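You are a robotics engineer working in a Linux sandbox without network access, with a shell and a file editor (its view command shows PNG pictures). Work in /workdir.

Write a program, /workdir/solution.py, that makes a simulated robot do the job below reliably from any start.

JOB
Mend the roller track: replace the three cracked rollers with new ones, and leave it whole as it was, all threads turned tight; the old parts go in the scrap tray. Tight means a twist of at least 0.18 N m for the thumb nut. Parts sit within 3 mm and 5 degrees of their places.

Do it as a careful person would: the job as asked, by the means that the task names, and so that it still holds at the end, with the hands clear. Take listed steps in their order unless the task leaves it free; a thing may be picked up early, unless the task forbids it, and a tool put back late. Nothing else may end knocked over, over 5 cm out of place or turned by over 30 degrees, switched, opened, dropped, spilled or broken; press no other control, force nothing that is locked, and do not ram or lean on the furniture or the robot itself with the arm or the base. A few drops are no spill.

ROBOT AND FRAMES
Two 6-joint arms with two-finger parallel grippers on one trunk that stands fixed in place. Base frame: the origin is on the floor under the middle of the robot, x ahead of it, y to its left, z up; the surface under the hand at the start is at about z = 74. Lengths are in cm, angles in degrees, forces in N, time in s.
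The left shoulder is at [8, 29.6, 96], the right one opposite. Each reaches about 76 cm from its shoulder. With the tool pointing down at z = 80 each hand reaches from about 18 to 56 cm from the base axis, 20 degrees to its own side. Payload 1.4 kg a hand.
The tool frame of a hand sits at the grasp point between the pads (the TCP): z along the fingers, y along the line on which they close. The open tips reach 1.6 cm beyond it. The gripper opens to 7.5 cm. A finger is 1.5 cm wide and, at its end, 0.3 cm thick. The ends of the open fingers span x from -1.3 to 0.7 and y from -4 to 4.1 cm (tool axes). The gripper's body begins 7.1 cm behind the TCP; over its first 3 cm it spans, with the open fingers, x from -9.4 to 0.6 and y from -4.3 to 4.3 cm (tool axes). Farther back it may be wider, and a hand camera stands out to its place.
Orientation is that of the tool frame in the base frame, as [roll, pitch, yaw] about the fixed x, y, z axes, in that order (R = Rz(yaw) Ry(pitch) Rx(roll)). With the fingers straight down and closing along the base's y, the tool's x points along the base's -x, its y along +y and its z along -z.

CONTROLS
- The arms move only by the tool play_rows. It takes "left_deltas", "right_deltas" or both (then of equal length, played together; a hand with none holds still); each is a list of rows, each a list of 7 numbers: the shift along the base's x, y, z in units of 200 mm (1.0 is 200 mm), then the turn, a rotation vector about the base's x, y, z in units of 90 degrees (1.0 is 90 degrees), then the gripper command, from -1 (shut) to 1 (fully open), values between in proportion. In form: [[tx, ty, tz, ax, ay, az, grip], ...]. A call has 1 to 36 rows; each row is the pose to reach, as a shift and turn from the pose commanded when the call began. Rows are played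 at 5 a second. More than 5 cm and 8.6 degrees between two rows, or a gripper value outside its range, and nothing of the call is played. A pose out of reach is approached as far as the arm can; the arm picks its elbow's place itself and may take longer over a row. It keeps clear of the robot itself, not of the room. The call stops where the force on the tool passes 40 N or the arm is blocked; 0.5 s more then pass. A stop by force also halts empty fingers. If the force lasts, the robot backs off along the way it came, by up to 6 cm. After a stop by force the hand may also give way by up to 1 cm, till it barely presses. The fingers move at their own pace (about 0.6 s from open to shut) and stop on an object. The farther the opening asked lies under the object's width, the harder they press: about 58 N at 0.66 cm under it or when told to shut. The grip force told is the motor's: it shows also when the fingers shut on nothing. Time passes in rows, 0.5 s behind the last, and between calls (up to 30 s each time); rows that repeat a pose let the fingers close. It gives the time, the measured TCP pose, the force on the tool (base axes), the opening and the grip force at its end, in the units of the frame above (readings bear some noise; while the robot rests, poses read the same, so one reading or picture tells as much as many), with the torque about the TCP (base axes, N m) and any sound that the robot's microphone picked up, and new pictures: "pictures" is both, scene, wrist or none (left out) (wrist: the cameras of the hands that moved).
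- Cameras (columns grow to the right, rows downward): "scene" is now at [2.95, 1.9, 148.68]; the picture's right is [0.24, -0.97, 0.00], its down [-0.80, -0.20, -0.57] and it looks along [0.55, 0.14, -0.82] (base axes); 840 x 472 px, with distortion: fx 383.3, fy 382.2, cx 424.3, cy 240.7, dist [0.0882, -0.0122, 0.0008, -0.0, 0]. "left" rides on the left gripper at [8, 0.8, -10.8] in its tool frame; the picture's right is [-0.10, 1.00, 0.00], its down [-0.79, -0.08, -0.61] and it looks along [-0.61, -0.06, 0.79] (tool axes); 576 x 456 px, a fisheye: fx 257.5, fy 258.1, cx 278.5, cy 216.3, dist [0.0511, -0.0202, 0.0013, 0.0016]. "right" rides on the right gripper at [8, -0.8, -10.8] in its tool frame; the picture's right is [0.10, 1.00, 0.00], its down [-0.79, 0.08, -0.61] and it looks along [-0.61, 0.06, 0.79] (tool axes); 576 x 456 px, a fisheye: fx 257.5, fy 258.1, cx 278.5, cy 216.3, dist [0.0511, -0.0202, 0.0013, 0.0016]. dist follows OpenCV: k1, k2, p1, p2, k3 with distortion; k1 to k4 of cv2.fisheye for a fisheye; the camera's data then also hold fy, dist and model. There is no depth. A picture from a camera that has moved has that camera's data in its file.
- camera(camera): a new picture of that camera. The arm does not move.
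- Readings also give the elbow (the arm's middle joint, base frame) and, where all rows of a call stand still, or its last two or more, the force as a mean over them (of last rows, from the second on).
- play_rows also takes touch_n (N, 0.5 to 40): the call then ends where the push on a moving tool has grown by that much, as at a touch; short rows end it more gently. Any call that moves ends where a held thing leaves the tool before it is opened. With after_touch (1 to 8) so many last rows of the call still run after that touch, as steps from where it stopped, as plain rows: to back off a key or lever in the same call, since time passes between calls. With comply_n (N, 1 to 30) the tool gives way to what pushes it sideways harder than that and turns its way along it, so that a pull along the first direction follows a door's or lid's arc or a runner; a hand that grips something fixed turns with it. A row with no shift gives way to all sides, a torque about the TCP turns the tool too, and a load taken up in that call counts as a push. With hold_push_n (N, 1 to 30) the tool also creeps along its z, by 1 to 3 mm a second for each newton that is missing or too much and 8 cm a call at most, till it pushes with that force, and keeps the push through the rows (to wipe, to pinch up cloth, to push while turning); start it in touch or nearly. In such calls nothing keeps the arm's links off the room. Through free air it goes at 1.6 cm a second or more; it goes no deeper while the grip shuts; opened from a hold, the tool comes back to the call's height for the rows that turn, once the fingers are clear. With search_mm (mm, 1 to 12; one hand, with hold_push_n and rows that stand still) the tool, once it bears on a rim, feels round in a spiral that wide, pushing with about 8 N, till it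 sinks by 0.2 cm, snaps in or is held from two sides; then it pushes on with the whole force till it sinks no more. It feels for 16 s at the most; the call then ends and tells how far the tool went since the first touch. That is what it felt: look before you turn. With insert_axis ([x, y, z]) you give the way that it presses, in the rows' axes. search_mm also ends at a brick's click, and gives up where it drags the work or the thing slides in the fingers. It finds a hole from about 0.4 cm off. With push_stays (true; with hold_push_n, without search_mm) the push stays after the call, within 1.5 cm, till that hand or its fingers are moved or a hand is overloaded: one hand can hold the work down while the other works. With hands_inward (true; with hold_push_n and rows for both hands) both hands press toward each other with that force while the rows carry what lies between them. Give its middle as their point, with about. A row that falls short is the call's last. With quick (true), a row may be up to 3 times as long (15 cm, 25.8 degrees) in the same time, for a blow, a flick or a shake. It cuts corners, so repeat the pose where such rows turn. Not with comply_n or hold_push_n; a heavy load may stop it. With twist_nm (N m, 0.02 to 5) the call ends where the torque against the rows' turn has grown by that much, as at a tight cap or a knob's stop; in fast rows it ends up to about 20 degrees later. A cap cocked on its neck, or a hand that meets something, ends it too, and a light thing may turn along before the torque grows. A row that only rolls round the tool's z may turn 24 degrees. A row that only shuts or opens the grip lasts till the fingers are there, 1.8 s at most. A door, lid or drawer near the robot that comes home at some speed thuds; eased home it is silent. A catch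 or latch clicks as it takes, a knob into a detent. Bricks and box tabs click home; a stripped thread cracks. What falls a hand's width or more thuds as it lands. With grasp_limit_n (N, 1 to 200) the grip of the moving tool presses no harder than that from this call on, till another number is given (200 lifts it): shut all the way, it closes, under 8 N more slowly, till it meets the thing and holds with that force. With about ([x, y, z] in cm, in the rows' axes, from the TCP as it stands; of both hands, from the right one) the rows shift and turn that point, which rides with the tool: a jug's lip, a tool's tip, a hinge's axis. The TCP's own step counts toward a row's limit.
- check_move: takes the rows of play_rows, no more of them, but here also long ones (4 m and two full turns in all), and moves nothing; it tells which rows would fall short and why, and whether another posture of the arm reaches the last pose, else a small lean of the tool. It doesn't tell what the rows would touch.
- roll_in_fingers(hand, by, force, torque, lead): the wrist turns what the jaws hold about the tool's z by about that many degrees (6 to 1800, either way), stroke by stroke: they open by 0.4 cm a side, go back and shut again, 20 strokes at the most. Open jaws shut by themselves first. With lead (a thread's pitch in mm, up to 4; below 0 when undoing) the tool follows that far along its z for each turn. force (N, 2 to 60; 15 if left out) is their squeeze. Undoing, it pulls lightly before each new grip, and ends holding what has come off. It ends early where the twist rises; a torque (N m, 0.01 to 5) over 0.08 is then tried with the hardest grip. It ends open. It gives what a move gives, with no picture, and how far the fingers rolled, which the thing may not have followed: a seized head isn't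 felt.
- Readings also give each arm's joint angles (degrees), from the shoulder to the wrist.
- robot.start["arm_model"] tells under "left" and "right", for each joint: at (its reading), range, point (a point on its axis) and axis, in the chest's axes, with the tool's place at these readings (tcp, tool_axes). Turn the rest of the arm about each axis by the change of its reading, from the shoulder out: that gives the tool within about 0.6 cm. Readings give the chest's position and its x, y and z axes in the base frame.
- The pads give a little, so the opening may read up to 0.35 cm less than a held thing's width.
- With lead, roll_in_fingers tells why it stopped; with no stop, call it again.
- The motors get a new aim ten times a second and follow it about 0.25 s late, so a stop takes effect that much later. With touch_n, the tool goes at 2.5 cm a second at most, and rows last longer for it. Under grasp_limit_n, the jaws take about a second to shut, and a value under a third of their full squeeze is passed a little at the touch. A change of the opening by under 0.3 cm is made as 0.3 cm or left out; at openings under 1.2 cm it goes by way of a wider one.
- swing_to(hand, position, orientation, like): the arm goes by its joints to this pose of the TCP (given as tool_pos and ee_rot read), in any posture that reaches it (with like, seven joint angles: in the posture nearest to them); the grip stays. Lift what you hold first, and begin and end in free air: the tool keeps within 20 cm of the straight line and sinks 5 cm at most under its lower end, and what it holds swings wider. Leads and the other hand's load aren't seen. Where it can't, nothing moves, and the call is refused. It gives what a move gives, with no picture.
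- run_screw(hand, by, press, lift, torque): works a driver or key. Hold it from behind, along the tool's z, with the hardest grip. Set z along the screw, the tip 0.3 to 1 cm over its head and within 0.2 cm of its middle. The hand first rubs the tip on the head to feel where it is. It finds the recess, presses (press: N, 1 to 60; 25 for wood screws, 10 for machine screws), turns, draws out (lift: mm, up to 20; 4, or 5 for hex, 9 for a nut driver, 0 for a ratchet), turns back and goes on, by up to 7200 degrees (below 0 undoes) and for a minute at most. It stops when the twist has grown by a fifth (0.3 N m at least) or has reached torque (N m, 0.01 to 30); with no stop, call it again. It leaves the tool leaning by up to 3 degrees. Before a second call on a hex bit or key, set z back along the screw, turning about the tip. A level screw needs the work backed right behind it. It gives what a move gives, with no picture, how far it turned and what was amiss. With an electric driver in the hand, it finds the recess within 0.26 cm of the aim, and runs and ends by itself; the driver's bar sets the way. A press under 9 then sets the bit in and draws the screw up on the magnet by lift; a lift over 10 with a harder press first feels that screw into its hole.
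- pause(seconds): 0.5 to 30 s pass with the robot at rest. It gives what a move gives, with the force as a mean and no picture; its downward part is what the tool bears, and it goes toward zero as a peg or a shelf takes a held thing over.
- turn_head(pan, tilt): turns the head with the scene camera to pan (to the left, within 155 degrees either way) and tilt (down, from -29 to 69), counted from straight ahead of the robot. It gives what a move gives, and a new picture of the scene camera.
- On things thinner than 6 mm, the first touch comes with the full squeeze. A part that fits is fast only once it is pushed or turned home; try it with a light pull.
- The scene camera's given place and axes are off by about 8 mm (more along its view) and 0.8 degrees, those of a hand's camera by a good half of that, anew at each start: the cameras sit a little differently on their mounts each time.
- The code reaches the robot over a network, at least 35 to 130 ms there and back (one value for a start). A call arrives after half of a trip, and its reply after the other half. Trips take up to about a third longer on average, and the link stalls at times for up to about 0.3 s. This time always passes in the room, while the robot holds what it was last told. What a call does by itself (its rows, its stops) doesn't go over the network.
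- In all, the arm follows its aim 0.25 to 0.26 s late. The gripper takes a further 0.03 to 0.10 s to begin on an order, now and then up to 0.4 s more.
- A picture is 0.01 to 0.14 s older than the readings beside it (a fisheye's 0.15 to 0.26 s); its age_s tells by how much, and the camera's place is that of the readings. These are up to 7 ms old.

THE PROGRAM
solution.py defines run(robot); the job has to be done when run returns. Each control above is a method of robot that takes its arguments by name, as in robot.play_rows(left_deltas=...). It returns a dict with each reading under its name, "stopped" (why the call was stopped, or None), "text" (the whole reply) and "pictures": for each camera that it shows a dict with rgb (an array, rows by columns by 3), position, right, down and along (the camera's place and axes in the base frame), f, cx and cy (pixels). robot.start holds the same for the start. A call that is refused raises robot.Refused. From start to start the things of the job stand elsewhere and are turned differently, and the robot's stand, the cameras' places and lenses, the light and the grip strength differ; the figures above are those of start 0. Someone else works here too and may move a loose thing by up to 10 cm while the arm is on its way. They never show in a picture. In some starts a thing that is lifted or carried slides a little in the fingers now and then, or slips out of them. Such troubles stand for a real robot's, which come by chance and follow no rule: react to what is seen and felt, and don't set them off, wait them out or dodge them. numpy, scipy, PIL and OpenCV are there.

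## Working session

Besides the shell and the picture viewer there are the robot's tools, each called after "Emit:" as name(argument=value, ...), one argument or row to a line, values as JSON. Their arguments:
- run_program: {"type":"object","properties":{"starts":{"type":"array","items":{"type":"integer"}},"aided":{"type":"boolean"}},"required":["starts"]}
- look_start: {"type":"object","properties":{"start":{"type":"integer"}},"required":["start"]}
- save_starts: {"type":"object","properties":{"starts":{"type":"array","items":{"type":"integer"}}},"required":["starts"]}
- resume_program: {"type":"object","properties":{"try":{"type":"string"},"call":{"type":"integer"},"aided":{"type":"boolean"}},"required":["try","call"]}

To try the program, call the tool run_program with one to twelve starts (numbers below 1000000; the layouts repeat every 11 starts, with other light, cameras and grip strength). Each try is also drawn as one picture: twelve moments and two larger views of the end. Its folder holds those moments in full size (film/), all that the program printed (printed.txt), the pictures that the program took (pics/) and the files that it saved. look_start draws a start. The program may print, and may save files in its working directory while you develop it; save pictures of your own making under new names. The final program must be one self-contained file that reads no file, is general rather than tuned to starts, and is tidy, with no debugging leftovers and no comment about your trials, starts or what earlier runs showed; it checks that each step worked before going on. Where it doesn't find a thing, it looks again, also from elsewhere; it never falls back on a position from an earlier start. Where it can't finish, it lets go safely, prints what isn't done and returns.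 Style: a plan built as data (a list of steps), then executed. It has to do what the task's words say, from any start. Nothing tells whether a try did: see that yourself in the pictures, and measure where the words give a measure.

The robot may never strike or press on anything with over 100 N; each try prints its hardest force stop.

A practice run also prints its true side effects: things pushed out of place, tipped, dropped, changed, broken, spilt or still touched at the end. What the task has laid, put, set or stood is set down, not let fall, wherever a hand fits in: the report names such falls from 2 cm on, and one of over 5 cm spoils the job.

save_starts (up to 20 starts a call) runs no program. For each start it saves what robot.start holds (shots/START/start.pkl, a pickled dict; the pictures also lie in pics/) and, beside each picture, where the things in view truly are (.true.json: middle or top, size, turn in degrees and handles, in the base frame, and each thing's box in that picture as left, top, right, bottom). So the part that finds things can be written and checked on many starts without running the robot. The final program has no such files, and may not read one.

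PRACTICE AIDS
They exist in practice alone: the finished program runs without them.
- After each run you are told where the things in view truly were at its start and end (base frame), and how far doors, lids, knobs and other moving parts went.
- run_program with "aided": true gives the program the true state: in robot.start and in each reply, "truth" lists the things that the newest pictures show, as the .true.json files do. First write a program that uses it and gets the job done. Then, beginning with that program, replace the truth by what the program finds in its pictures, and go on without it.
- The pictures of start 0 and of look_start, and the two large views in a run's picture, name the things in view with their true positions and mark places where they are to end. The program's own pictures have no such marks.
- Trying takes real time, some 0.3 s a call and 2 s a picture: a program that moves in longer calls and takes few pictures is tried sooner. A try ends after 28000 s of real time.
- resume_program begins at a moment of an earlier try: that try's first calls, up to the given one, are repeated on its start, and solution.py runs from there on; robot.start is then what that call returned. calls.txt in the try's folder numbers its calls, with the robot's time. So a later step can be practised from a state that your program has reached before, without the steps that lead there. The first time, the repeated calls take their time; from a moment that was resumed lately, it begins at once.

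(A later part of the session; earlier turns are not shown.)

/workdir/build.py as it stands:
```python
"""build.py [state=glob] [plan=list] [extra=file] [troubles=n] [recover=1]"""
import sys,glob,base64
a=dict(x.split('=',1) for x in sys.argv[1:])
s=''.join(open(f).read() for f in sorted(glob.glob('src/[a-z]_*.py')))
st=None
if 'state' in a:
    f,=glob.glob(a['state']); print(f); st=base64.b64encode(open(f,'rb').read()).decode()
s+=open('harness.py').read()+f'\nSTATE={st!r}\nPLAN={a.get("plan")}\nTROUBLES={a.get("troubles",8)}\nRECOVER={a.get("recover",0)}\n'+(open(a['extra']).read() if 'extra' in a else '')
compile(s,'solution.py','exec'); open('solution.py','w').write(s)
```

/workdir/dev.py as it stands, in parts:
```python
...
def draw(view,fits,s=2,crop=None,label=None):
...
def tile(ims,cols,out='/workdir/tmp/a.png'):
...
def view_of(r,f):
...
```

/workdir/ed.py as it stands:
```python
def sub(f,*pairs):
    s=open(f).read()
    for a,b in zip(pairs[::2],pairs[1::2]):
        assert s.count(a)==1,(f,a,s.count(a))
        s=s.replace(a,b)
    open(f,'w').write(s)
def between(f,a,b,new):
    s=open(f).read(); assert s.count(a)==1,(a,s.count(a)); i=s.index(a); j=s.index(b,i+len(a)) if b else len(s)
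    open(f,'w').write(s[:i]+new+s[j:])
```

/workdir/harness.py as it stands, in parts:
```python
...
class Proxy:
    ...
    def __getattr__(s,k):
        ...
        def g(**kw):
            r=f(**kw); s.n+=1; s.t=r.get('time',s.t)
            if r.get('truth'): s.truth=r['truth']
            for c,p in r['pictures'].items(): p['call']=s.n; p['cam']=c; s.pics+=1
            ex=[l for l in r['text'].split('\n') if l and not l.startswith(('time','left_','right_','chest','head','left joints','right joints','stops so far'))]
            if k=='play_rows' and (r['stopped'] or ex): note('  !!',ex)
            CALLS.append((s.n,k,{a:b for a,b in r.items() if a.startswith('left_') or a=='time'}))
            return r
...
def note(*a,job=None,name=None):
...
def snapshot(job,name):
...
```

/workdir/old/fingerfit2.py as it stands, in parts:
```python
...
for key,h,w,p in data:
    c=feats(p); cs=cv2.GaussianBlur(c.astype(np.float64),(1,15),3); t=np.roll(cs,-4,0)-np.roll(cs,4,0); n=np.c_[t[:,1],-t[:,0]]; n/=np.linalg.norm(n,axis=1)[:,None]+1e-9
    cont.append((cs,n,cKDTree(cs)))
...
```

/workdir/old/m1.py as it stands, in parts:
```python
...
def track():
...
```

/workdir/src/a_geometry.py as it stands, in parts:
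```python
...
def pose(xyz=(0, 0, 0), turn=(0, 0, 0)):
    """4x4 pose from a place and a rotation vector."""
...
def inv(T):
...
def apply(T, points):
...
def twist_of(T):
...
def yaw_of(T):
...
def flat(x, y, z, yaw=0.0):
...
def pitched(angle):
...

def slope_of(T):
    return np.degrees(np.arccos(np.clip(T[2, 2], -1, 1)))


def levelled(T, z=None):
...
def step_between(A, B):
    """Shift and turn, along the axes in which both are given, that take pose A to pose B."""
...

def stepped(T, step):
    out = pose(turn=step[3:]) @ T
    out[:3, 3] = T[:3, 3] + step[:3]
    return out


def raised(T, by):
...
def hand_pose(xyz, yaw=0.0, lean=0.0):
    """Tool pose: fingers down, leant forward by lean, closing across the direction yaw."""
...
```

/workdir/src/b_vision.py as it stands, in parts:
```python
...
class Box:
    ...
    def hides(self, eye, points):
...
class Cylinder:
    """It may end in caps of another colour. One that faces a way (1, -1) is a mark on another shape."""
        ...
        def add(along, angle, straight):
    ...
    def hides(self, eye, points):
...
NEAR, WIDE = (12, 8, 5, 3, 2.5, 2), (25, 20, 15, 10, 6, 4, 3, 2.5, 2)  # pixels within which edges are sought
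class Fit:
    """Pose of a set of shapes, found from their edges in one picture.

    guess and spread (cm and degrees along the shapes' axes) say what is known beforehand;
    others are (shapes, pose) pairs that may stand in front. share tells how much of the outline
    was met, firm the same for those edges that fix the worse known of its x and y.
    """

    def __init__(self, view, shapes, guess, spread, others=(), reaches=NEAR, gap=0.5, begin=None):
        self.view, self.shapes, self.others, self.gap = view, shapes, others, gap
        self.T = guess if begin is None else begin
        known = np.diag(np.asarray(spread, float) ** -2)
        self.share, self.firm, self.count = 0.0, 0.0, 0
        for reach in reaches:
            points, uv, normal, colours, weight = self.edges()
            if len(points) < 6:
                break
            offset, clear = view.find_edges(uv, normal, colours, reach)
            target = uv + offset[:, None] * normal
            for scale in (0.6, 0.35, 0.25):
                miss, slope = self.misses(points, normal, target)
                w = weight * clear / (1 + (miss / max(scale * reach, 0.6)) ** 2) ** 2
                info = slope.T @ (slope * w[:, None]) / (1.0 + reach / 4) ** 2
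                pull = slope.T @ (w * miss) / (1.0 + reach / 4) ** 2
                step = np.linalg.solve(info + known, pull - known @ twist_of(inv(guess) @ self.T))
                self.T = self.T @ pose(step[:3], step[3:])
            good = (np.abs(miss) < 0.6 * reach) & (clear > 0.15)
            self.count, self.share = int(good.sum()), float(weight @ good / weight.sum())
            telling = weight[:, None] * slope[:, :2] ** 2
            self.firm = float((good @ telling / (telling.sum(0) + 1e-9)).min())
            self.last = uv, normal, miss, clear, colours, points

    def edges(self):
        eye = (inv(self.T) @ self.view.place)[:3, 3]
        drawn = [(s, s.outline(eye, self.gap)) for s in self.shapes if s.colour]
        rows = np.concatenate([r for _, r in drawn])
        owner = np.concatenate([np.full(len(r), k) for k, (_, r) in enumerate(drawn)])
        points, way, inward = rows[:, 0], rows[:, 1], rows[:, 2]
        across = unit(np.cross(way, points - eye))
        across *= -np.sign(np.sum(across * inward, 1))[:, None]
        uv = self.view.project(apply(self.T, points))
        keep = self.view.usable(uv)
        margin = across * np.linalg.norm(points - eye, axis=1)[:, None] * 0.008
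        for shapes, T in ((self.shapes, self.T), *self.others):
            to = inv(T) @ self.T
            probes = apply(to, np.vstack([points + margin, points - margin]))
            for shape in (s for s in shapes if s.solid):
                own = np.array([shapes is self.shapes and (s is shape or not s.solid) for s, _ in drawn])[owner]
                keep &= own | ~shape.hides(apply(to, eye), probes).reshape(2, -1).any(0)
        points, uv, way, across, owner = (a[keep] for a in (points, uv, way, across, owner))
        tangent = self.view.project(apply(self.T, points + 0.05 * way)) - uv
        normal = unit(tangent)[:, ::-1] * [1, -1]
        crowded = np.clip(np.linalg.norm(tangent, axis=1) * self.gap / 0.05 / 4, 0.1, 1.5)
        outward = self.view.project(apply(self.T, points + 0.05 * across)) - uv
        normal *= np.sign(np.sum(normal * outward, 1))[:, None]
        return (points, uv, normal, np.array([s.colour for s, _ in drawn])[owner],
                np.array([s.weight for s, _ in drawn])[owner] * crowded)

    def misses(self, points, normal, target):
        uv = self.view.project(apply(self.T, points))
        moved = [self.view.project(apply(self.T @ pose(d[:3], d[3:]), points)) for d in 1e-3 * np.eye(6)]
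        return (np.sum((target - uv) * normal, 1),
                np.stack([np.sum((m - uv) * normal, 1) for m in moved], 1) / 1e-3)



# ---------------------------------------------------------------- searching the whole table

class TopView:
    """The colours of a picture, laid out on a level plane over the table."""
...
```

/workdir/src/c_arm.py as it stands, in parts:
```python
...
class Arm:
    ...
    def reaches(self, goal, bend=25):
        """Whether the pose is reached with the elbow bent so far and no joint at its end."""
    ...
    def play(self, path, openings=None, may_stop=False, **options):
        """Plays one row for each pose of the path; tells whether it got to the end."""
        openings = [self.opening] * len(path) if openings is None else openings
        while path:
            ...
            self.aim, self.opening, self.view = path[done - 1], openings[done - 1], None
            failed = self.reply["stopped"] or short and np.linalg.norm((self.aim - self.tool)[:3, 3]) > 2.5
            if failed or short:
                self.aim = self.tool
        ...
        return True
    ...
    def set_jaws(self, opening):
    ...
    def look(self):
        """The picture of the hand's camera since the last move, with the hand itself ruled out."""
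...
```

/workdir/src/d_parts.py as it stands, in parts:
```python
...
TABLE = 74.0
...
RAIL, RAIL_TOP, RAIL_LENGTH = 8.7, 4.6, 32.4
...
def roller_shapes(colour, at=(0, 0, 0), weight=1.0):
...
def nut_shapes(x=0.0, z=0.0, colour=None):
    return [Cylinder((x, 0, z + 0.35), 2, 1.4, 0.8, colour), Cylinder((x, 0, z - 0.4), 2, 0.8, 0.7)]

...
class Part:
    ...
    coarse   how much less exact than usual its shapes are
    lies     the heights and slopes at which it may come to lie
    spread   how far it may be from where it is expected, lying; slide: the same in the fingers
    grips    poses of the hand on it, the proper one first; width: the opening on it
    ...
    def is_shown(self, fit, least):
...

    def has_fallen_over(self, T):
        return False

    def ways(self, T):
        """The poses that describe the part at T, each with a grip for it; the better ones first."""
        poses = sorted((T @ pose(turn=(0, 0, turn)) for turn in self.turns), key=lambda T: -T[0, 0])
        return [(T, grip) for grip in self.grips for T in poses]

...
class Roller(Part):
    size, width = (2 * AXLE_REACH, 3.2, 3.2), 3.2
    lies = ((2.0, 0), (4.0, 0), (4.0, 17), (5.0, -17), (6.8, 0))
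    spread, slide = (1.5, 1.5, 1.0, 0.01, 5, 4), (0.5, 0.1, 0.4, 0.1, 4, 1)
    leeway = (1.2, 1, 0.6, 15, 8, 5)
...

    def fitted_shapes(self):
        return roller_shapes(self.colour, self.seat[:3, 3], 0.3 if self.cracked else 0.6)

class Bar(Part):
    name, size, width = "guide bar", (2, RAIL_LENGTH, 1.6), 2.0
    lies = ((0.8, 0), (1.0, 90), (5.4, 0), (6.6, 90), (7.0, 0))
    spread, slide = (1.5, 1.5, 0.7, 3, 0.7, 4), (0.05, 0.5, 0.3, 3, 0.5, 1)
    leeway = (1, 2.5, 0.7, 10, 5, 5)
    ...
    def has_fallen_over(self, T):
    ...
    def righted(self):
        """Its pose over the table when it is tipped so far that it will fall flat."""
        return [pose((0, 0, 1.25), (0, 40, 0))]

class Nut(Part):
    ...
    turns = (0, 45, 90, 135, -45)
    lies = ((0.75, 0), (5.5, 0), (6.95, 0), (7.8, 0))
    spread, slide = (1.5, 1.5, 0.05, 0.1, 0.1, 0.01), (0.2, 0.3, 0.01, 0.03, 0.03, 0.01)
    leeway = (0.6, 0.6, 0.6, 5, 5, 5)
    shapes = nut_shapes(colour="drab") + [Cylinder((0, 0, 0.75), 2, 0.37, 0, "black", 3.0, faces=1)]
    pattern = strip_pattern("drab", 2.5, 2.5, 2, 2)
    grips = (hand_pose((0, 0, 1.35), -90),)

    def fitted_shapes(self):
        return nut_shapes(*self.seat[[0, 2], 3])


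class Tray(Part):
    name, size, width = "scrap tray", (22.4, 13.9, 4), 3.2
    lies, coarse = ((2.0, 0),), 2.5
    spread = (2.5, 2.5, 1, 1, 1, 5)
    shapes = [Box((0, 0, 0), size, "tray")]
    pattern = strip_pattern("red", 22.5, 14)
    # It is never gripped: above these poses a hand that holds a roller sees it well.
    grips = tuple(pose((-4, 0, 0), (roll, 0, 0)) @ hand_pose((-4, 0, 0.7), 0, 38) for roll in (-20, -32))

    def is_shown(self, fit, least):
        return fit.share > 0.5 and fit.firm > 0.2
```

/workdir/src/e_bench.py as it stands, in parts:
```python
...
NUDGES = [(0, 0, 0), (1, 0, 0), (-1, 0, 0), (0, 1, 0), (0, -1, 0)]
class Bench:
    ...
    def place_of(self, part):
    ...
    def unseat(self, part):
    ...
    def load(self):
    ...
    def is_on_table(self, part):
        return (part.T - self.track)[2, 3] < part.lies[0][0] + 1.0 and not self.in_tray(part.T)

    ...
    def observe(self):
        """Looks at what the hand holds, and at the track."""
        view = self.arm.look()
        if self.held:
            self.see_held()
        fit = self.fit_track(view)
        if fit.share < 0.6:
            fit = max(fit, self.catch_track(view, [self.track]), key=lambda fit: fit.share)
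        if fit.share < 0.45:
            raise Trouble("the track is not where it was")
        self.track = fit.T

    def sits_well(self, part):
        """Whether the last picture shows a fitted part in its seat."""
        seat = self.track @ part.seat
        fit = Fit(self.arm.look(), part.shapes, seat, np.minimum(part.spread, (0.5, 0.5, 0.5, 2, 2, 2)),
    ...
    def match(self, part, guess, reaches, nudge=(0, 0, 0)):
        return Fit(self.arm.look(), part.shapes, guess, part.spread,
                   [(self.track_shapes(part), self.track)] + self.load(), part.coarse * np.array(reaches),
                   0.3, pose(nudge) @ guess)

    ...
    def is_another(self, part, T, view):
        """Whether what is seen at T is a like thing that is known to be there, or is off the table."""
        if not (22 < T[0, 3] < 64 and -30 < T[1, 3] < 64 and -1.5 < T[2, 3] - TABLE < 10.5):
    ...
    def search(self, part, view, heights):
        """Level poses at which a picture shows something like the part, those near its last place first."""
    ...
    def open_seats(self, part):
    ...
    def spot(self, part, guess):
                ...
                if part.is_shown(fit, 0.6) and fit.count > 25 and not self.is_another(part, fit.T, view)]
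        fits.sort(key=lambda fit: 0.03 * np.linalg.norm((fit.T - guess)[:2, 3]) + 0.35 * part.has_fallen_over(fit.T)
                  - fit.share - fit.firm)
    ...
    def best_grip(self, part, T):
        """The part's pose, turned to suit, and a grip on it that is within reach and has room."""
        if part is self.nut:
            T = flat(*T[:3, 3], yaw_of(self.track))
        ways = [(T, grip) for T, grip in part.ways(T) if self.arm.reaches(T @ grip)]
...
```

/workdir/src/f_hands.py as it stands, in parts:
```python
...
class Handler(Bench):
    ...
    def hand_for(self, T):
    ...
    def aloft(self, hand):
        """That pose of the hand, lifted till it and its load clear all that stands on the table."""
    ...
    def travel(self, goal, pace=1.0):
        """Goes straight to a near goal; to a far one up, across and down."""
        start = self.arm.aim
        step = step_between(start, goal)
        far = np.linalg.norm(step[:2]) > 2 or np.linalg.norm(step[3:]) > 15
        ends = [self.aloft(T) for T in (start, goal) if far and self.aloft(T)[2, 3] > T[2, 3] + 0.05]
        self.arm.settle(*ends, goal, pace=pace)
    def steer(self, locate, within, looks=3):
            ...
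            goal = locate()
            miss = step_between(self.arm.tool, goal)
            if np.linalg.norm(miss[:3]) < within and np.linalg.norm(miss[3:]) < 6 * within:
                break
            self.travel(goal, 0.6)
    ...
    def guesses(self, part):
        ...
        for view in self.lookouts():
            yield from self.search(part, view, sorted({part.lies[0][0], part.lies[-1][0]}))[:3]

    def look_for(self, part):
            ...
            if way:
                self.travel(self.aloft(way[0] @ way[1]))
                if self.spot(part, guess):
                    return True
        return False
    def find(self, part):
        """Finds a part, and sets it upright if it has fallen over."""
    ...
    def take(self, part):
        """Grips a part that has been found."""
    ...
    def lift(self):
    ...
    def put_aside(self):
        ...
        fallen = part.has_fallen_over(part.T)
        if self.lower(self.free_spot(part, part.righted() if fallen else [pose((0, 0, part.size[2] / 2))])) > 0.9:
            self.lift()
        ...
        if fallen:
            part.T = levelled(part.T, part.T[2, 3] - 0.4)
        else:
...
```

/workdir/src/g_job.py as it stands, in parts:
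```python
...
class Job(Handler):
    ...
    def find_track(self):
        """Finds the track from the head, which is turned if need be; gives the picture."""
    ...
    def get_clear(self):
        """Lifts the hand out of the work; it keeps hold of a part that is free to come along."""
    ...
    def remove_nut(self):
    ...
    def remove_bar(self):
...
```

View /workdir/tmp/a.png

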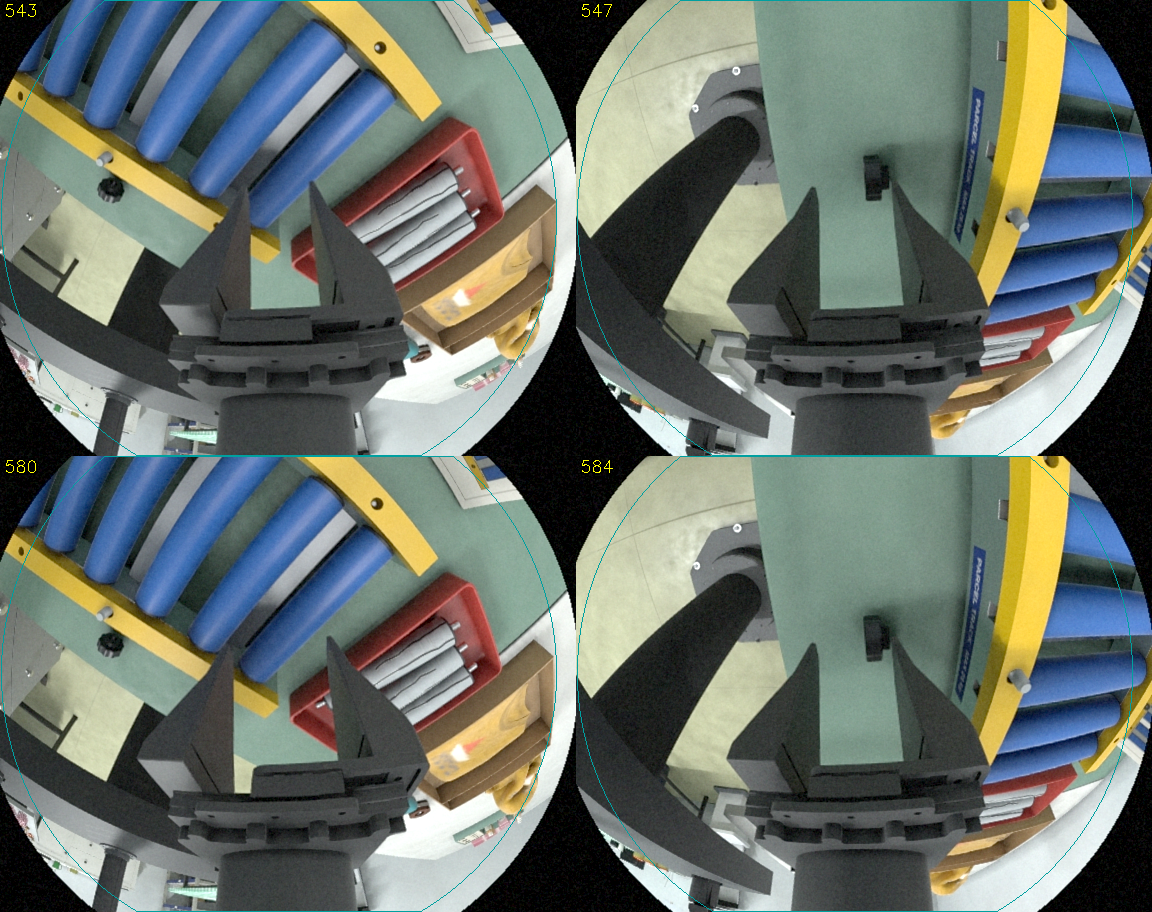

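View /workdir/start0/pics/000_scene.png

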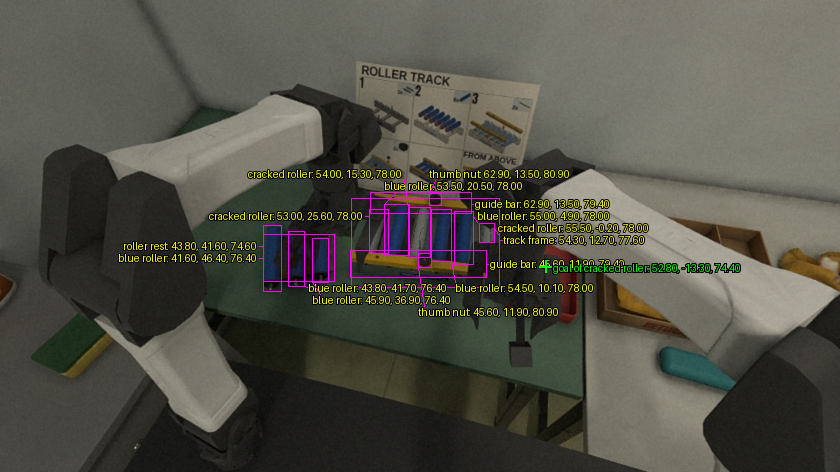

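```bash
cd /workdir; cp -r src old/src_028; python - <<'E'
from ed import *
sub('src/b_vision.py',
'''    guess and spread (cm and degrees along the shapes' axes) say what is known beforehand;
    others are (shapes, pose) pairs that may stand in front. share tells how much of the outline
    was met, firm the same for those edges that fix the worse known of its x and y.
    """

    def __init__(self, view, shapes, guess, spread, others=(), reaches=NEAR, gap=0.5, begin=None):
''','''    guess and spread (cm and degrees along the shapes' axes, or those given) say what is known
    beforehand; others are (shapes, pose) pairs that may stand in front. share tells how much of
    the outline was met, firm the same for those edges that fix the worse known of its x and y.
    """

    def __init__(self, view, shapes, guess, spread, others=(), reaches=NEAR, gap=0.5, begin=None, axes=None):
''',
'''        known = np.diag(np.asarray(spread, float) ** -2)
''','''        to = np.eye(6) if axes is None else np.kron(np.eye(2), (inv(axes) @ guess)[:3, :3])
        known = to.T @ np.diag(np.asarray(spread, float) ** -2) @ to
''',
"telling = weight[:, None] * slope[:, :2] ** 2","telling = weight[:, None] * (slope @ to[:2].T) ** 2",
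"1) / 1e-3)\n\n\n\n","1) / 1e-3)\n\n\n")
sub('src/a_geometry.py','''def slope_of(T):''','''def lying(height, slope=0.0, yaw=0.0):
    return flat(0, 0, height, yaw) @ pitched(slope)


def slope_of(T):''')
sub('src/c_arm.py',
'''            failed = self.reply["stopped"] or short and np.linalg.norm((self.aim - self.tool)[:3, 3]) > 2.5
''','''            failed = self.reply["stopped"] or short and not is_near(self.aim, self.tool, 2.5, 8)
''')
sub('src/a_geometry.py','''def stepped(T, step):''','''def is_near(A, B, shift, turn):
    step = step_between(A, B)
    return np.linalg.norm(step[:3]) < shift and np.linalg.norm(step[3:]) < turn


def stepped(T, step):''')
sub('src/f_hands.py',
'''        step = step_between(start, goal)
        far = np.linalg.norm(step[:2]) > 2 or np.linalg.norm(step[3:]) > 15
''','''        far = not is_near(raised(start, (goal - start)[2, 3]), goal, 2, 15)
''',
'''            miss = step_between(self.arm.tool, goal)
            if np.linalg.norm(miss[:3]) < within and np.linalg.norm(miss[3:]) < 6 * within:
''','''            if is_near(self.arm.tool, goal, within, 6 * within):
''',
'''self.search(part, view, sorted({part.lies[0][0], part.lies[-1][0]}))[:3]''','''self.search(part, view, part.heights)[:3]''',
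'''            if way:
                self.travel(self.aloft(way[0] @ way[1]))
''','''            if way and self.arm.reaches(self.aloft(way[0] @ way[1]), 5):
                self.travel(self.aloft(way[0] @ way[1]))
''',
'''part.righted() if fallen else [pose((0, 0, part.size[2] / 2))]''','''part.righted() if fallen else [lying(part.size[2] / 2)]''',
'''part.T = levelled(part.T, part.T[2, 3] - 0.4)''','''part.T = levelled(part.T, self.track[2, 3] + part.heights[0])''')
sub('src/d_parts.py',
'''    lies     the heights and slopes at which it may come to lie
''','''    heights  its height on the table and on top of the track
    lies     the heights and turns at which it may come to lie
''',
'''    lies = ((2.0, 0), (4.0, 0), (4.0, 17), (5.0, -17), (6.8, 0))
''','''    heights = (2.0, 6.8)
    lies = (lying(2.0), lying(4.0), lying(4.0, 17), lying(5.0, -17), lying(6.8))
''',
'''    lies = ((0.8, 0), (1.0, 90), (5.4, 0), (6.6, 90), (7.0, 0))
''','''    heights = (0.8, 7.0)
    lies = (lying(0.8), lying(5.4), lying(7.0), lying(1.0, 90), lying(6.6, 90))
''',
'''        return [pose((0, 0, 1.25), (0, 40, 0))]''','''        return [lying(1.25, 40)]''',
'''    lies = ((0.75, 0), (5.5, 0), (6.95, 0), (7.8, 0))
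    spread, slide = (1.5, 1.5, 0.05, 0.1, 0.1, 0.01), (0.2, 0.3, 0.01, 0.03, 0.03, 0.01)
''','''    heights = (0.75, 7.8)
    lies = (lying(0.75), lying(5.5), lying(6.95), lying(7.8), lying(0.75, 180),
            *(lying(height, slope, yaw) for height, slope in ((1.1, 49), (1.4, 90)) for yaw in range(0, 360, 45)))
    spread, slide = (1.5, 1.5, 0.05, 0.1, 0.1, 20), (0.2, 0.3, 0.01, 0.03, 0.03, 0.01)
''',
'''    shapes = nut_shapes(colour="drab") + [Cylinder((0, 0, 0.75), 2, 0.37, 0, "black", 3.0, faces=1)]
''','''    shapes = nut_shapes(colour="drab") + [
        Cylinder((0, 0, 0.75 * side), 2, 0.37, 0, "black", 3.0, faces=side) for side in (1, -1)]
''',
'''0.8, colour), Cylinder((x, 0, z - 0.4), 2, 0.8, 0.7)]''','''0.8, colour), Cylinder((x, 0, z - 0.4), 2, 0.8, 0.7, colour)]''',
'''        return nut_shapes(*self.seat[[0, 2], 3])
''','''        return nut_shapes(*self.seat[[0, 2], 3])

    def ways(self, T):
        if not self.has_fallen_over(T):
            return super().ways(T)
        slope, ways = slope_of(T), []
        for turn in self.turns if slope > 150 else (0,):
            lie = flat(*T[:3, 3], yaw_of(T) + turn) @ pitched(slope)
            for yaw, lean in ((180, 48), (0, -30)):
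                hand = hand_pose(apply(lie, (0, 0, 0.35)), yaw_of(lie) + yaw, lean) @ pose((0, 0, -1))
                ways.append((lie, inv(lie) @ raised(hand, 0.65 if slope > 150 else 0)))
        return ways

    def righted(self):
        """Its poses over the table when the hand has leant over as far as it can, or it is upright."""
        return [lying(0.9, max(slope_of(self.T) - 78, 0), yaw) for yaw in range(0, 360, 45)]
''',
'''    def has_fallen_over(self, T):
        return False
''','''    def has_fallen_over(self, T):
        return slope_of(T) > 40
''',
'''    def has_fallen_over(self, T):
        return slope_of(T) > 45

''','',
'''    def fitted_shapes(self):
        return roller_shapes(''','''    def has_fallen_over(self, T):
        return False

    def fitted_shapes(self):
        return roller_shapes(''',
'''    lies, coarse = ((2.0, 0),), 2.5
''','''    heights, lies, coarse = (2.0,), (lying(2.0),), 2.5
''')
sub('src/e_bench.py',
"part.lies[0][0] + 1.0","part.heights[0] + 1.0",
"0.3, pose(nudge) @ guess)","0.3, pose(nudge) @ guess, levelled(guess))",
'''        """Whether what is seen at T is a like thing that is known to be there, or is off the table."""''',
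'''        """Whether what is seen at T is a like thing that is known to be there, or is where the part cannot lie."""''',
'''            return False
        twins = [''','''            return False
        there = (inv(self.track) @ T)[:3, 3]
        beyond = (np.abs(there[:2]) - (RAIL, RAIL_LENGTH / 2)).max()
        if part in (self.nut, self.bar) and (beyond > 2.5 if there[2] > 3.8 else beyond < 0):
            return True
        twins = [''',
'''        if part is self.nut:
            T = flat''','''        if part is self.nut and not part.has_fallen_over(T):
            T = flat''')
between('src/e_bench.py',"        view = self.arm.look()\n        fits = [self.match(part, guess, WIDE[3:])]","        fits.sort(",'''        view = self.arm.look()
        fits = [self.match(part, guess, WIDE[3:])]
        plain = min(fits[0].share, fits[0].firm) > 0.7 and not part.has_fallen_over(guess)
        if not plain or self.is_another(part, fits[0].T, view):
            fits += [self.match(part, guess, WIDE[2:], 1.3 * np.array(nudge)) for nudge in NUDGES]
            places = [guess] + [self.track @ seat for seat in self.open_seats(part)]
            for height in {lie[2, 3] for lie in part.lies}:
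                for T in places + self.search(part, view, [height])[:4]:
                    lies = [levelled(T, TABLE) @ lie for lie in part.lies if lie[2, 3] == height]
                    fits += [self.match(part, T, WIDE[1:]) for T in lies if not self.is_another(part, T, view)]
        fits = [fit for fit in fits
                if part.is_shown(fit, 0.6) and fit.count > 25 and not self.is_another(part, fit.T, view)]
''')
E
cat > t11.py <<'E'
from dev import *
import time
r='028_start23'; F,_=fits(r); ims=[]
nut=Nut()
for c in (547,584):
    f=[f for f in F if f['call']==c][0]; v=view_of(r,f); g=f['a'][0]; print(twist_of(g))
    res=[]; t=time.time()
    for lie in Nut.lies:
        if lie[2,3]>3: continue
        T=levelled(g,74)@lie
        q=Fit(v,nut.shapes,T,nut.spread,f['a'][2],WIDE[1:],0.3,None,levelled(T)); res.append(q)
    res.sort(key=lambda q:-q.share-q.firm); print(time.time()-t)
    for q in res[:6]: print(c,round(q.share,2),round(q.firm,2),q.count,q.T[:3,3],round(slope_of(q.T)),round(yaw_of(q.T)))
    ims+=[draw(v,[q],4,(255,130,90,90),f'{q.share:.2f}') for q in res[:3]]
tile(ims,3)
E
python t11.py; python - <<'E'
import pickle,numpy as np
s=pickle.load(open('/workdir/shots/0/start.pkl','rb')); print(np.round(s['arm_model']['left']['range']))
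E
```

```text
[38.33 18.2  74.75  0.   -0.    4.44]
0.38782572746276855
547 0.62 0.55 45 [39.65 18.01 75.4 ] 90 -176
547 0.39 0.39 32 [38.95 18.01 75.4 ] 90 4
547 0.35 0.35 25 [39.32 18.73 75.4 ] 90 -124
547 0.33 0.3 28 [39.3  18.09 75.4 ] 90 -12
547 0.33 0.31 22 [39.12 17.87 75.1 ] 49 -13
547 0.32 0.3 23 [39.66 17.95 75.1 ] 49 -179
[38.36 18.22 74.75  0.   -0.    4.42]
0.38051676750183105
584 0.54 0.52 39 [39.68 18.15 75.4 ] 90 -175
584 0.38 0.38 24 [39.55 18.48 75.1 ] 49 -99
584 0.38 0.37 26 [39.3  17.25 74.75] 180 4
584 0.34 0.33 20 [39.27 17.71 74.75] 0 5
584 0.36 0.3 26 [39.07 18.71 75.4 ] 90 -98
584 0.34 0.3 24 [39.4 18.8 75.4] 90 -121
[[-148.  173.]
 [ -88.  118.]
 [   0.    0.]
 [   2.  175.]
 [ -88.   88.]
 [   2.  178.]
 [-118.  118.]]
```

View /workdir/tmp/a.png

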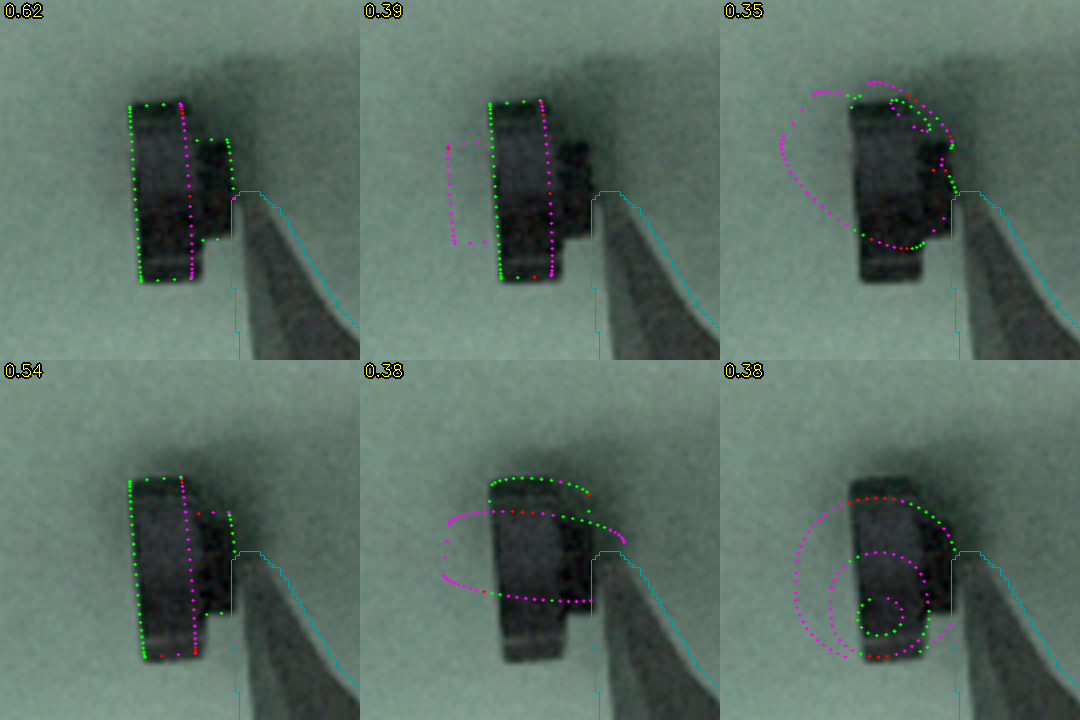

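```bash
cd /workdir; python - <<'E'
from ed import *
sub('src/d_parts.py',
'''[Cylinder((x, 0, z + 0.35), 2, 1.4, 0.8, colour), Cylinder((x, 0, z - 0.4), 2, 0.8, 0.7, colour)]''',
'''[Cylinder((x, 0, z + 0.25), 2, 1.4, 1.0, colour), Cylinder((x, 0, z - 0.5), 2, 0.8, 0.5, colour)]''',
'''lying(0.75, 180),
            *(lying(height, slope, yaw) for height, slope in ((1.1, 49), (1.4, 90)) for yaw in range(0, 360, 45)))''',
'''lying(0.75, 180),
            *(lying(1.4, 90, yaw) for yaw in range(0, 360, 30)))''',
"apply(lie, (0, 0, 0.35))","apply(lie, (0, 0, 0.25))")
sub('src/b_vision.py',
'''                keep &= own | ~shape.hides(apply(to, eye), probes).reshape(2, -1).any(0)
''','''                keep &= own | ~shape.hides(apply(to, eye), probes).reshape(2, -1).any(0)
                if shapes is self.shapes and shape.colour == "drab":  # black shows no edge against black
                    keep &= own | ~shape.hides(eye, eye + 2 * (points + margin - eye))
''')
E
python t11.py; cat > t12.py <<'E'
from dev import *
nut=Nut(); out=[]
for st in (15,17,19,20,22,24,26):
    r=f'022_start{st}'; F,_=fits(r); rows=[]
    for f in F:
        if len(f['shapes'])==3 and f['shapes'][0].colour=='drab':
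            v=view_of(r,f); a=list(f['a']); held=a[1][0]<1; kw={}
            if not held: a[1]=nut.spread; kw=dict(axes=levelled(a[0]))
            q=Fit(v,nut.shapes,*a,**kw)
            d=twist_of(inv(f['T'])@q.T)
            alt=0
            if not held and f['T'][2,3]<77:
                T=q.T@pitched(180); u=Fit(v,nut.shapes,T,nut.spread,a[2],WIDE[1:],0.3,None,levelled(T)); alt=u.share+u.firm
            rows.append((f['call'],held,f['share'],q.share,q.firm,q.count,np.linalg.norm(d[:3]),d[5],alt))
    rows=np.array(rows); print(st,len(rows),'share old/new',rows[:,2].mean().round(2),rows[:,3].mean().round(2),'min',rows[:,3].min().round(2),rows[:,4].min().round(2),rows[:,5].min(),'d',rows[:,6].max().round(2),np.abs(rows[:,7]).max().round(1),'alt',[(round(a[3]+a[4],2),round(a[8],2)) for a in rows if a[8]])
E
python t12.py | sed 's/np.float64//g'
```

```text
[38.33 18.2  74.75  0.   -0.    4.44]
0.3141143321990967
547 0.83 0.58 53 [39.64 17.95 75.4 ] 90 -177
547 0.81 0.49 55 [39.63 17.95 75.4 ] 90 -177
547 0.39 0.35 24 [39.71 17.88 75.4 ] 90 164
547 0.36 0.33 32 [39.13 18.04 75.4 ] 90 3
547 0.34 0.34 20 [39.05 18.65 75.4 ] 90 -97
547 0.37 0.3 29 [39.39 18.   75.4 ] 90 -7
[38.36 18.22 74.75  0.   -0.    4.42]
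0.30503153800964355
584 0.85 0.53 52 [39.68 18.14 75.4 ] 90 -176
584 0.85 0.53 52 [39.68 18.15 75.4 ] 90 -175
584 0.52 0.53 32 [39.68 18.42 75.4 ] 90 -21
584 0.44 0.37 23 [39.3  17.28 74.75] 180 6
584 0.39 0.34 34 [39.18 18.11 75.4 ] 90 4
584 0.36 0.32 20 [39.25 17.71 74.75] 0 4
15 29 share old/new 0.59 0.65 min 0.07 0.08 3.0 d 0.52 6.6 alt [((1.69), (0.97)), ((1.83), (1.11)), ((1.76), (1.08)), ((1.74), (0.72)), ((1.74), (0.79)), ((1.39), (0.94)), ((1.25), (0.96)), ((0.57), (0.68)), ((0.38), (0.47)), ((1.32), (0.93)), ((0.42), (0.45)), ((1.5), (1.1)), ((1.51), (1.08)), ((0.47), (1.15)), ((1.53), (1.04)), ((0.16), (0.37)), ((0.42), (0.32))]
17 24 share old/new 0.72 0.73 min 0.2 0.18 19.0 d 0.27 5.7 alt [((1.76), (1.01)), ((1.85), (1.21)), ((1.97), (1.21)), ((1.7), (1.05)), ((1.7), (1.08)), ((1.39), (0.73)), ((1.36), (0.81)), ((0.76), (0.74)), ((0.71), (0.57)), ((1.4), (0.77)), ((0.38), (0.87)), ((1.6), (0.49))]
19 29 share old/new 0.64 0.6 min 0.21 0.16 11.0 d 0.69 9.6 alt [((1.82), (1.02)), ((1.64), (1.08)), ((1.9), (1.13)), ((1.61), (1.19)), ((1.57), (1.22)), ((1.12), (0.81)), ((1.12), (0.77)), ((1.09), (0.83)), ((0.74), (0.35)), ((1.09), (0.77)), ((0.7), (0.83)), ((1.36), (0.59)), ((1.51), (0.64)), ((0.6), (0.6)), ((0.63), (0.65)), ((0.37), (0.31)), ((0.62), (0.63))]
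20 86 share old/new 0.5 0.51 min 0.0 0.0 0.0 d 3.75 5.7 alt [((1.7), (1.09)), ((1.83), (1.14)), ((1.76), (1.24)), ((1.79), (0.92)), ((1.87), (0.96)), ((1.25), (0.93)), ((1.26), (1.12)), ((1.27), (1.11)), ((0.8), (0.5)), ((0.53), (0.92)), ((0.54), (1.09)), ((1.22), (0.69)), ((1.31), (0.69)), ((0.61), (0.67)), ((0.72), (0.75)), ((1.02), (0.61)), ((0.77), (0.92)), ((1.92), (1.29)), ((1.92), (1.25)), ((0.65), (0.68)), ((1.87), (1.39)), ((1.54), (1.13)), ((1.54), (1.15)), ((1.15), (0.78)), ((1.15), (0.83)), ((0.79), (0.77)), ((0.68), (0.75)), ((0.75), (0.83)), ((0.63), (0.8)), ((0.52), (0.63)), ((1.09), (0.97)), ((1.09), (1.03)), ((0.67), (0.4)), ((0.48), (0.97)), ((0.68), (0.96)), ((1.06), (0.93)), ((1.1), (0.96)), ((1.08), (0.98)), ((0.7), (0.8)), ((1.09), (0.96)), ((0.65), (0.94)), ((0.97), (0.64)), ((1.04), (0.82)), ((0.68), (0.66)), ((0.82), (0.82)), ((1.09), (0.64)), ((0.87), (0.87))]
22 34 share old/new 0.6 0.61 min 0.16 0.16 5.0 d 0.44 5.0 alt [((1.68), (0.92)), ((1.89), (1.2)), ((1.93), (1.14)), ((1.71), (1.02)), ((1.64), (1.16)), ((1.43), (0.92)), ((1.14), (0.73)), ((1.06), (0.75)), ((0.86), (0.96)), ((0.86), (0.58)), ((1.07), (0.7)), ((0.72), (0.75)), ((1.24), (0.86)), ((1.06), (0.88)), ((0.7), (0.86)), ((0.48), (0.65)), ((1.11), (0.86)), ((0.87), (0.85)), ((1.16), (0.65)), ((0.97), (0.87)), ((0.57), (0.93)), ((0.54), (0.57)), ((0.32), (0.32)), ((0.65), (0.64))]
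24 18 share old/new 0.82 0.85 min 0.69 0.68 39.0 d 0.04 3.8 alt [((1.73), (1.07)), ((1.92), (1.23)), ((1.82), (1.11)), ((1.86), (1.08)), ((1.84), (1.05)), ((1.59), (0.96)), ((1.67), (0.71)), ((1.38), (0.91))]
26 23 share old/new 0.72 0.73 min 0.22 0.2 11.0 d 0.1 3.8 alt [((1.84), (0.99)), ((1.64), (1.29)), ((1.59), (1.38)), ((1.73), (1.01)), ((1.79), (1.0)), ((1.46), (0.76)), ((1.45), (0.92)), ((1.41), (0.9)), ((1.43), (0.89)), ((0.55), (0.38)), ((1.45), (0.89)), ((0.41), (0.9)), ((1.31), (0.81))]
```

```bash
cd /workdir; python - <<'E'
from ed import *
sub('src/d_parts.py',"(1.5, 1.5, 0.05, 0.1, 0.1, 20)","(1.5, 1.5, 0.05, 0.1, 0.1, 0.01)")
sub('src/e_bench.py','''        return Fit(self.arm.look(), part.shapes, guess, part.spread,
''','''        spread = np.add(part.spread, (0, 0, 0, 0, 0, 20 * abs(guess[2, 0])))  # on its side it may face any way
        return Fit(self.arm.look(), part.shapes, guess, spread,
''')
E
cat > x5.py <<'E'

def tr(self,part):
    note('truth',[(t['centre'],t['yaw'],t.get('tilt')) for t in P.truth or [] if t['name']==part.name and t['centre'][0]<60])
def fail(self,e):
    note('FAILED',e,[(f.name,f.lineno) for f in traceback.extract_tb(e.__traceback__)[1:]]); self.get_clear()
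def drops(self,name,places):
    part=getattr(self,name)
    for at,turn in places:
        try:
            self.find(part)
            if name=='bar' and part.seat is not None: self.remove_bar(); self.find(part)
            if name=='nut' and part.seat is not None: self.remove_nut(); self.find(part)
            self.take(part); self.lift()
            self.travel(self.hand_for(self.track@pose(at,turn)))
            self.arm.set_jaws(6); note('DROPPED',at,turn); self.unseat(self.held); self.held=None; self.get_clear()
            self.ground = TopView(self.find_track(), TABLE); self.track = levelled(self.track, TABLE)
            tr(self,part); snapshot(self,'dropped')
            self.find(part); note('FOUND',twist_of(inv(self.track)@self.place_of(part))); tr(self,part)
        except (Trouble,P.Refused) as e: fail(self,e)
Job.drops=drops
def checks(self):
    for x,y,yaw,roll in [(-14,0,0,r) for r in (-45,-50,-55,-60,-65)]+[(-18,0,0,-45),(-18,0,0,-50),(-16,10,0,-50),(-16,-8,0,-50),(-16,20,0,-50),(-16,20,0,-60),(-16,10,0,-60),(-5,35,0,-60)]:
        H=self.track@flat(x,y,1.3,yaw)@pitched(roll)@Bar.grips[0]
        row=[*map(float,step_between(self.arm.aim@inv(self.arm.skew),H@inv(self.arm.skew))/np.repeat([20,90],3)),0.]
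        r=self.robot.check_move(left_deltas=[row]); note(x,y,roll,H[:3,3],self.arm.reaches(H),r['text'][:300],[k for k in r])
def stop(self): raise SystemError
Job.checks=checks; Job.stop=stop
E
sed -i 's/r=f(\*\*kw); s.n+=1; s.t=r.get/r=f(**kw); s.n+=1; r.setdefault("pictures",{}); s.t=r.get/' harness.py
ls runs/022_start23/*.pkl | head -4; python build.py state='runs/022_start23/state_102_*' extra=x5.py plan="[('checks',),('drops','nut',[((-17,3,10),(0,0,0)),((-17,3,10),(8,0,0)),((-17,3,7),(60,0,0)),((-17,3,8),(-60,0,0))]),('stop',)]"
```

```text
runs/022_start23/fits.pkl
runs/022_start23/state_102_remove_bar.pkl
runs/022_start23/state_125_scrap_roller.pkl
runs/022_start23/state_153_fit_roller.pkl
runs/022_start23/state_102_remove_bar.pkl
```

Emit:
resume_program(
  try="022_start23",
  call=102,
  aided=true,
)

```text
start 23: the program ran to its end; ended at 476 s after 122 calls; force stops 0; side effects: rt nut0 is still touched; picture: runs/029_start23/film.png
truly, at the start (base frame, cm): track frame middle [55.5, 19.2, 77.6], turned -86.0 degrees; blue roller middle [49.3, 51.7, 76.4], turned -95.0 degrees; blue roller middle [54.9, 27.0, 78.0], turned -86.0 degrees; blue roller middle [48.9, 46.5, 76.4], turned -95.0 degrees; blue roller middle [55.6, 16.6, 78.0], turned -86.0 degrees; blue roller middle [56.0, 11.4, 78.0], turned -86.0 degrees; blue roller middle [48.5, 41.3, 76.4], turned -95.0 degrees; guide bar middle [46.8, 18.6, 79.4], turned -86.0 degrees; guide bar middle [64.1, 19.8, 79.4], turned -86.0 degrees; thumb nut middle [46.8, 18.6, 80.9], turned -86.0 degrees; thumb nut middle [64.1, 19.8, 80.9], turned -86.0 degrees; cracked roller middle [54.5, 32.2, 78.0], turned -86.0 degrees; cracked roller middle [55.3, 21.8, 78.0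], turned -86.0 degrees; cracked roller middle [56.4, 6.2, 78.0], turned -86.0 degrees; scrap top [57.8, -8.3, 74.4], turned -90.0 degrees; roller rest middle [48.9, 46.4, 74.6], turned -95.0 degrees
truly, at the end (base frame, cm): track frame middle [55.4, 19.2, 77.6], turned -86.0 degrees; blue roller middle [49.3, 51.8, 76.4], turned -95.0 degrees; blue roller middle [54.9, 26.9, 78.0], turned -86.0 degrees; blue roller middle [48.8, 46.5, 76.4], turned -96.0 degrees; blue roller middle [55.6, 16.5, 78.0], turned -86.0 degrees; blue roller middle [56.0, 11.3, 78.0], turned -86.0 degrees; blue roller middle [48.2, 41.4, 76.4], turned -95.0 degrees; guide bar middle [46.8, 18.6, 79.4], turned -86.0 degrees; guide bar middle [64.1, 19.8, 79.4], turned -86.0 degrees; thumb nut middle [40.7, 44.6, 83.6], turned -74.0 degrees; thumb nut middle [64.1, 19.8, 80.9], turned -86.0 degrees; cracked roller middle [54.5, 32.1, 78.0], turned -86.0 degrees; cracked roller middle [55.3, 21.7, 78.0], turned -86.0 degrees; cracked roller middle [56.4, 6.2, 78.0], turned -86.0 degrees; scrap top [57.8, -8.3, 74.4], turned -90.0 degrees; roller rest middle [48.9, 46.5, 74.6], turned -95.0 degrees
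Traceback (most recent call last):
  File "solution.py", line 1716, in run
    _run(P); note("END")
    ~~~~^^^
  File "solution.py", line 1639, in run
    getattr(job, method)(*arguments)
    ~~~~~~~~~~~~~~~~~~~~^^^^^^^^^^^^
  File "solution.py", line 1751, in stop
    def stop(self): raise SystemError
                    ^^^^^^^^^^^^^^^^^
SystemError

pics 43 real 357s
```

```bash
cd /workdir; ./lg 029 330 | grep -v 'sits\|draw\|down' | head -90
```

```text
[102 262s] STEP checks
[103 262s] -14 0 -45 [40.43 18.06 76.58] True every row is in reach ['stopped', 'text', 'every row is in reach', 'truth', 'pictures']
[104 262s] -14 0 -50 [40.35 18.05 76.5 ] True every row is in reach ['stopped', 'text', 'every row is in reach', 'truth', 'pictures']
[105 262s] -14 0 -55 [40.28 18.04 76.41] True every row is in reach ['stopped', 'text', 'every row is in reach', 'truth', 'pictures']
[106 262s] -14 0 -60 [40.21 18.04 76.31] True every row is in reach ['stopped', 'text', 'every row is in reach', 'truth', 'pictures']
[107 262s] -14 0 -65 [40.16 18.03 76.2 ] True every row is in reach ['stopped', 'text', 'every row is in reach', 'truth', 'pictures']
[108 262s] -18 0 -45 [36.45 17.7 76.67] True every row is in reach ['stopped', 'text', 'every row is in reach', 'truth', 'pictures']
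[109 262s] -18 0 -50 [36.37 17.7 76.59] True every row is in reach ['stopped', 'text', 'every row is in reach', 'truth', 'pictures']
[110 262s] -16 10 -50 [37.48 27.83 76.49] True every row is in reach ['stopped', 'text', 'every row is in reach', 'truth', 'pictures']
[111 262s] -16 -8 -50 [39.07 9.9 76.58] True every row is in reach ['stopped', 'text', 'every row is in reach', 'truth', 'pictures']
[112 262s] -16 20 -50 [36.59 37.79 76.44] True every row is in reach ['stopped', 'text', 'every row is in reach', 'truth', 'pictures']
[113 262s] -16 20 -60 [36.45 37.78 76.25] False left hand would fall short: row 1 (row 1: joint 4 at its end (1 is at the shoulder); short by 1.7 cm and 5.0 degrees; no clear posture reaches the last pose from here; it does with the tool turned by [-1.0, 15.0, 0.0] degrees about the base axes) ['stopped', 'text', 'left hand woul
[114 262s] -16 10 -60 [37.34 27.82 76.3 ] False left hand would fall short: row 1 (row 1: the arm can't take that pose from this posture; short by 0.3 cm and 2.0 degrees; no clear posture reaches the last pose from here; it does with the tool turned by [-1.0, 15.0, 0.0] degrees about the base axes) ['stopped', 'text', 'left hand
[115 262s] -5 35 -60 [46.08 53.69 75.92] True every row is in reach ['stopped', 'text', 'every row is in reach', 'truth', 'pictures']
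[115 262s] STEP drops
[117 266s] spot thumb nut [(0.98, 0.96, 74, ([39.6 , 17.86, 74.83, -0.03, 0.09, 5.09]), (0.1))] 1
[117 266s] crowding 0
[125 276s] take thumb nut [-0.09 -0.01 -0.07 -0.14 0.06 -0.05]
[131 283s] DROPPED (-17, 3, 10) (0, 0, 0)
[136 292s] track in scene (0.975745285368399, 712)
[136 292s] truth [([38.2, 20.7, 74.7], 115.0, 0)]
[138 298s] spot thumb nut [(0.93, 0.88, 71, ([38.06, 20.63, 74.75, 0. , -0. , 5.08]), (0.3))] 7
[138 298s] FOUND [-17.08 2.65 0.75 0. -0. 0.87]
[138 298s] truth [([38.2, 20.7, 74.7], 115.0, 0)]
[140 302s] spot thumb nut [(0.97, 0.95, 75, ([38.09, 20.66, 74.75, 0. , 0. , 5.08]), (0.0))] 1
[140 302s] crowding 0
[146 310s] take thumb nut [ 0.04 0.05 -0.05 -0.02 -0.13 0.08]
[152 316s] !! ['heard: thud']
[152 316s] DROPPED (-17, 3, 10) (8, 0, 0)
[157 325s] track in scene (0.9739751851547174, 709)
[157 325s] truth [([37.5, 33.8, 74.7], 115.0, 0)]
[159 332s] spot thumb nut [] 0
[163 344s] spot thumb nut [] 0
[165 348s] spot thumb nut [(1.0, 1.0, 78, ([37.25, 33.68, 74.75, -0. , -0. , 0. ]), (11.9))] 2
[165 348s] FOUND [-16.93 15.73 0.75 -0. -0. -4.21]
[165 348s] truth [([37.5, 33.8, 74.7], 115.0, 0)]
[167 352s] spot thumb nut [(1.0, 1.0, 78, ([37.33, 33.63, 74.75, 0. , -0. , -0. ]), (0.1))] 1
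[167 352s] crowding 0
[175 362s] take thumb nut [-0.01 -0. 0.05 0.17 0.09 0.18]
[180 368s] !! ['left hand out of reach, approached as far as the arm can: row 13 (row 13: joint 4 at its end (1 is at the shoulder); short by 0.6 cm and 2.0 degrees)']
[181 369s] !! ['left hand out of reach, approached as far as the arm can: row 1 (row 1: joint 4 at its end (1 is at the shoulder); short by 1.4 cm and 6.0 degrees)']
[182 370s] !! ['left hand out of reach, approached as far as the arm can: row 1 (row 1: joint 4 at its end (1 is at the shoulder); short by 2.2 cm and 6.0 degrees)']
[183 370s] !! ['left hand out of reach, approached as far as the arm can: row 1 (row 1: joint 4 at its end (1 is at the shoulder); short by 2.8 cm and 5.0 degrees)']
[183 370s] FAILED the place is out of reach [('travel', 1029), ('settle', 537), ('press', 526), ('play', 494)]
[185 372s] !! ['left hand out of reach, approached as far as the arm can: row 2 (row 2: joint 4 at its end (1 is at the shoulder); short by 0.8 cm and 0.0 degrees)']
[186 373s] !! ['left hand out of reach, approached as far as the arm can: row 1 (row 1: joint 4 at its end (1 is at the shoulder); short by 1.1 cm and 0.0 degrees)']
[188 378s] spot thumb nut [] 0
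[192 390s] spot thumb nut [] 0
[194 394s] spot thumb nut [] 0
[198 406s] spot thumb nut [] 0
[200 410s] spot thumb nut [] 0
[202 414s] spot thumb nut [] 0
[206 427s] spot thumb nut [] 0
[210 439s] spot thumb nut [] 0
[212 443s] spot thumb nut [(0.61, 0.37, 44, ([ 44.93, 42.94, 75.4 , -64.8 , 72.04, 64.8 ]), (10.9))] 1
[212 443s] crowding 8
[221 469s] on top [45.05 44.38 78.94] [-0.6 -0.4 7.7]
[222 472s] FAILED the thumb nut lay too near something [('take', 1122)]
[224 476s] STEP stop
[224 476s] Traceback (most recent call last):
 File "solution.py", line 1716, in run
 _run(P); note("END")
 ~~~~^^^
 File "solution.py", line 1639, in run
 getattr(job, method)(*arguments)
 ~~~~~~~~~~~~~~~~~~~~^^^^^^^^^^^^
 File "solution.py", line 1751, in stop
 def stop(self): raise SystemError
 ^^^^^^^^^^^^^^^^^
SystemError
```

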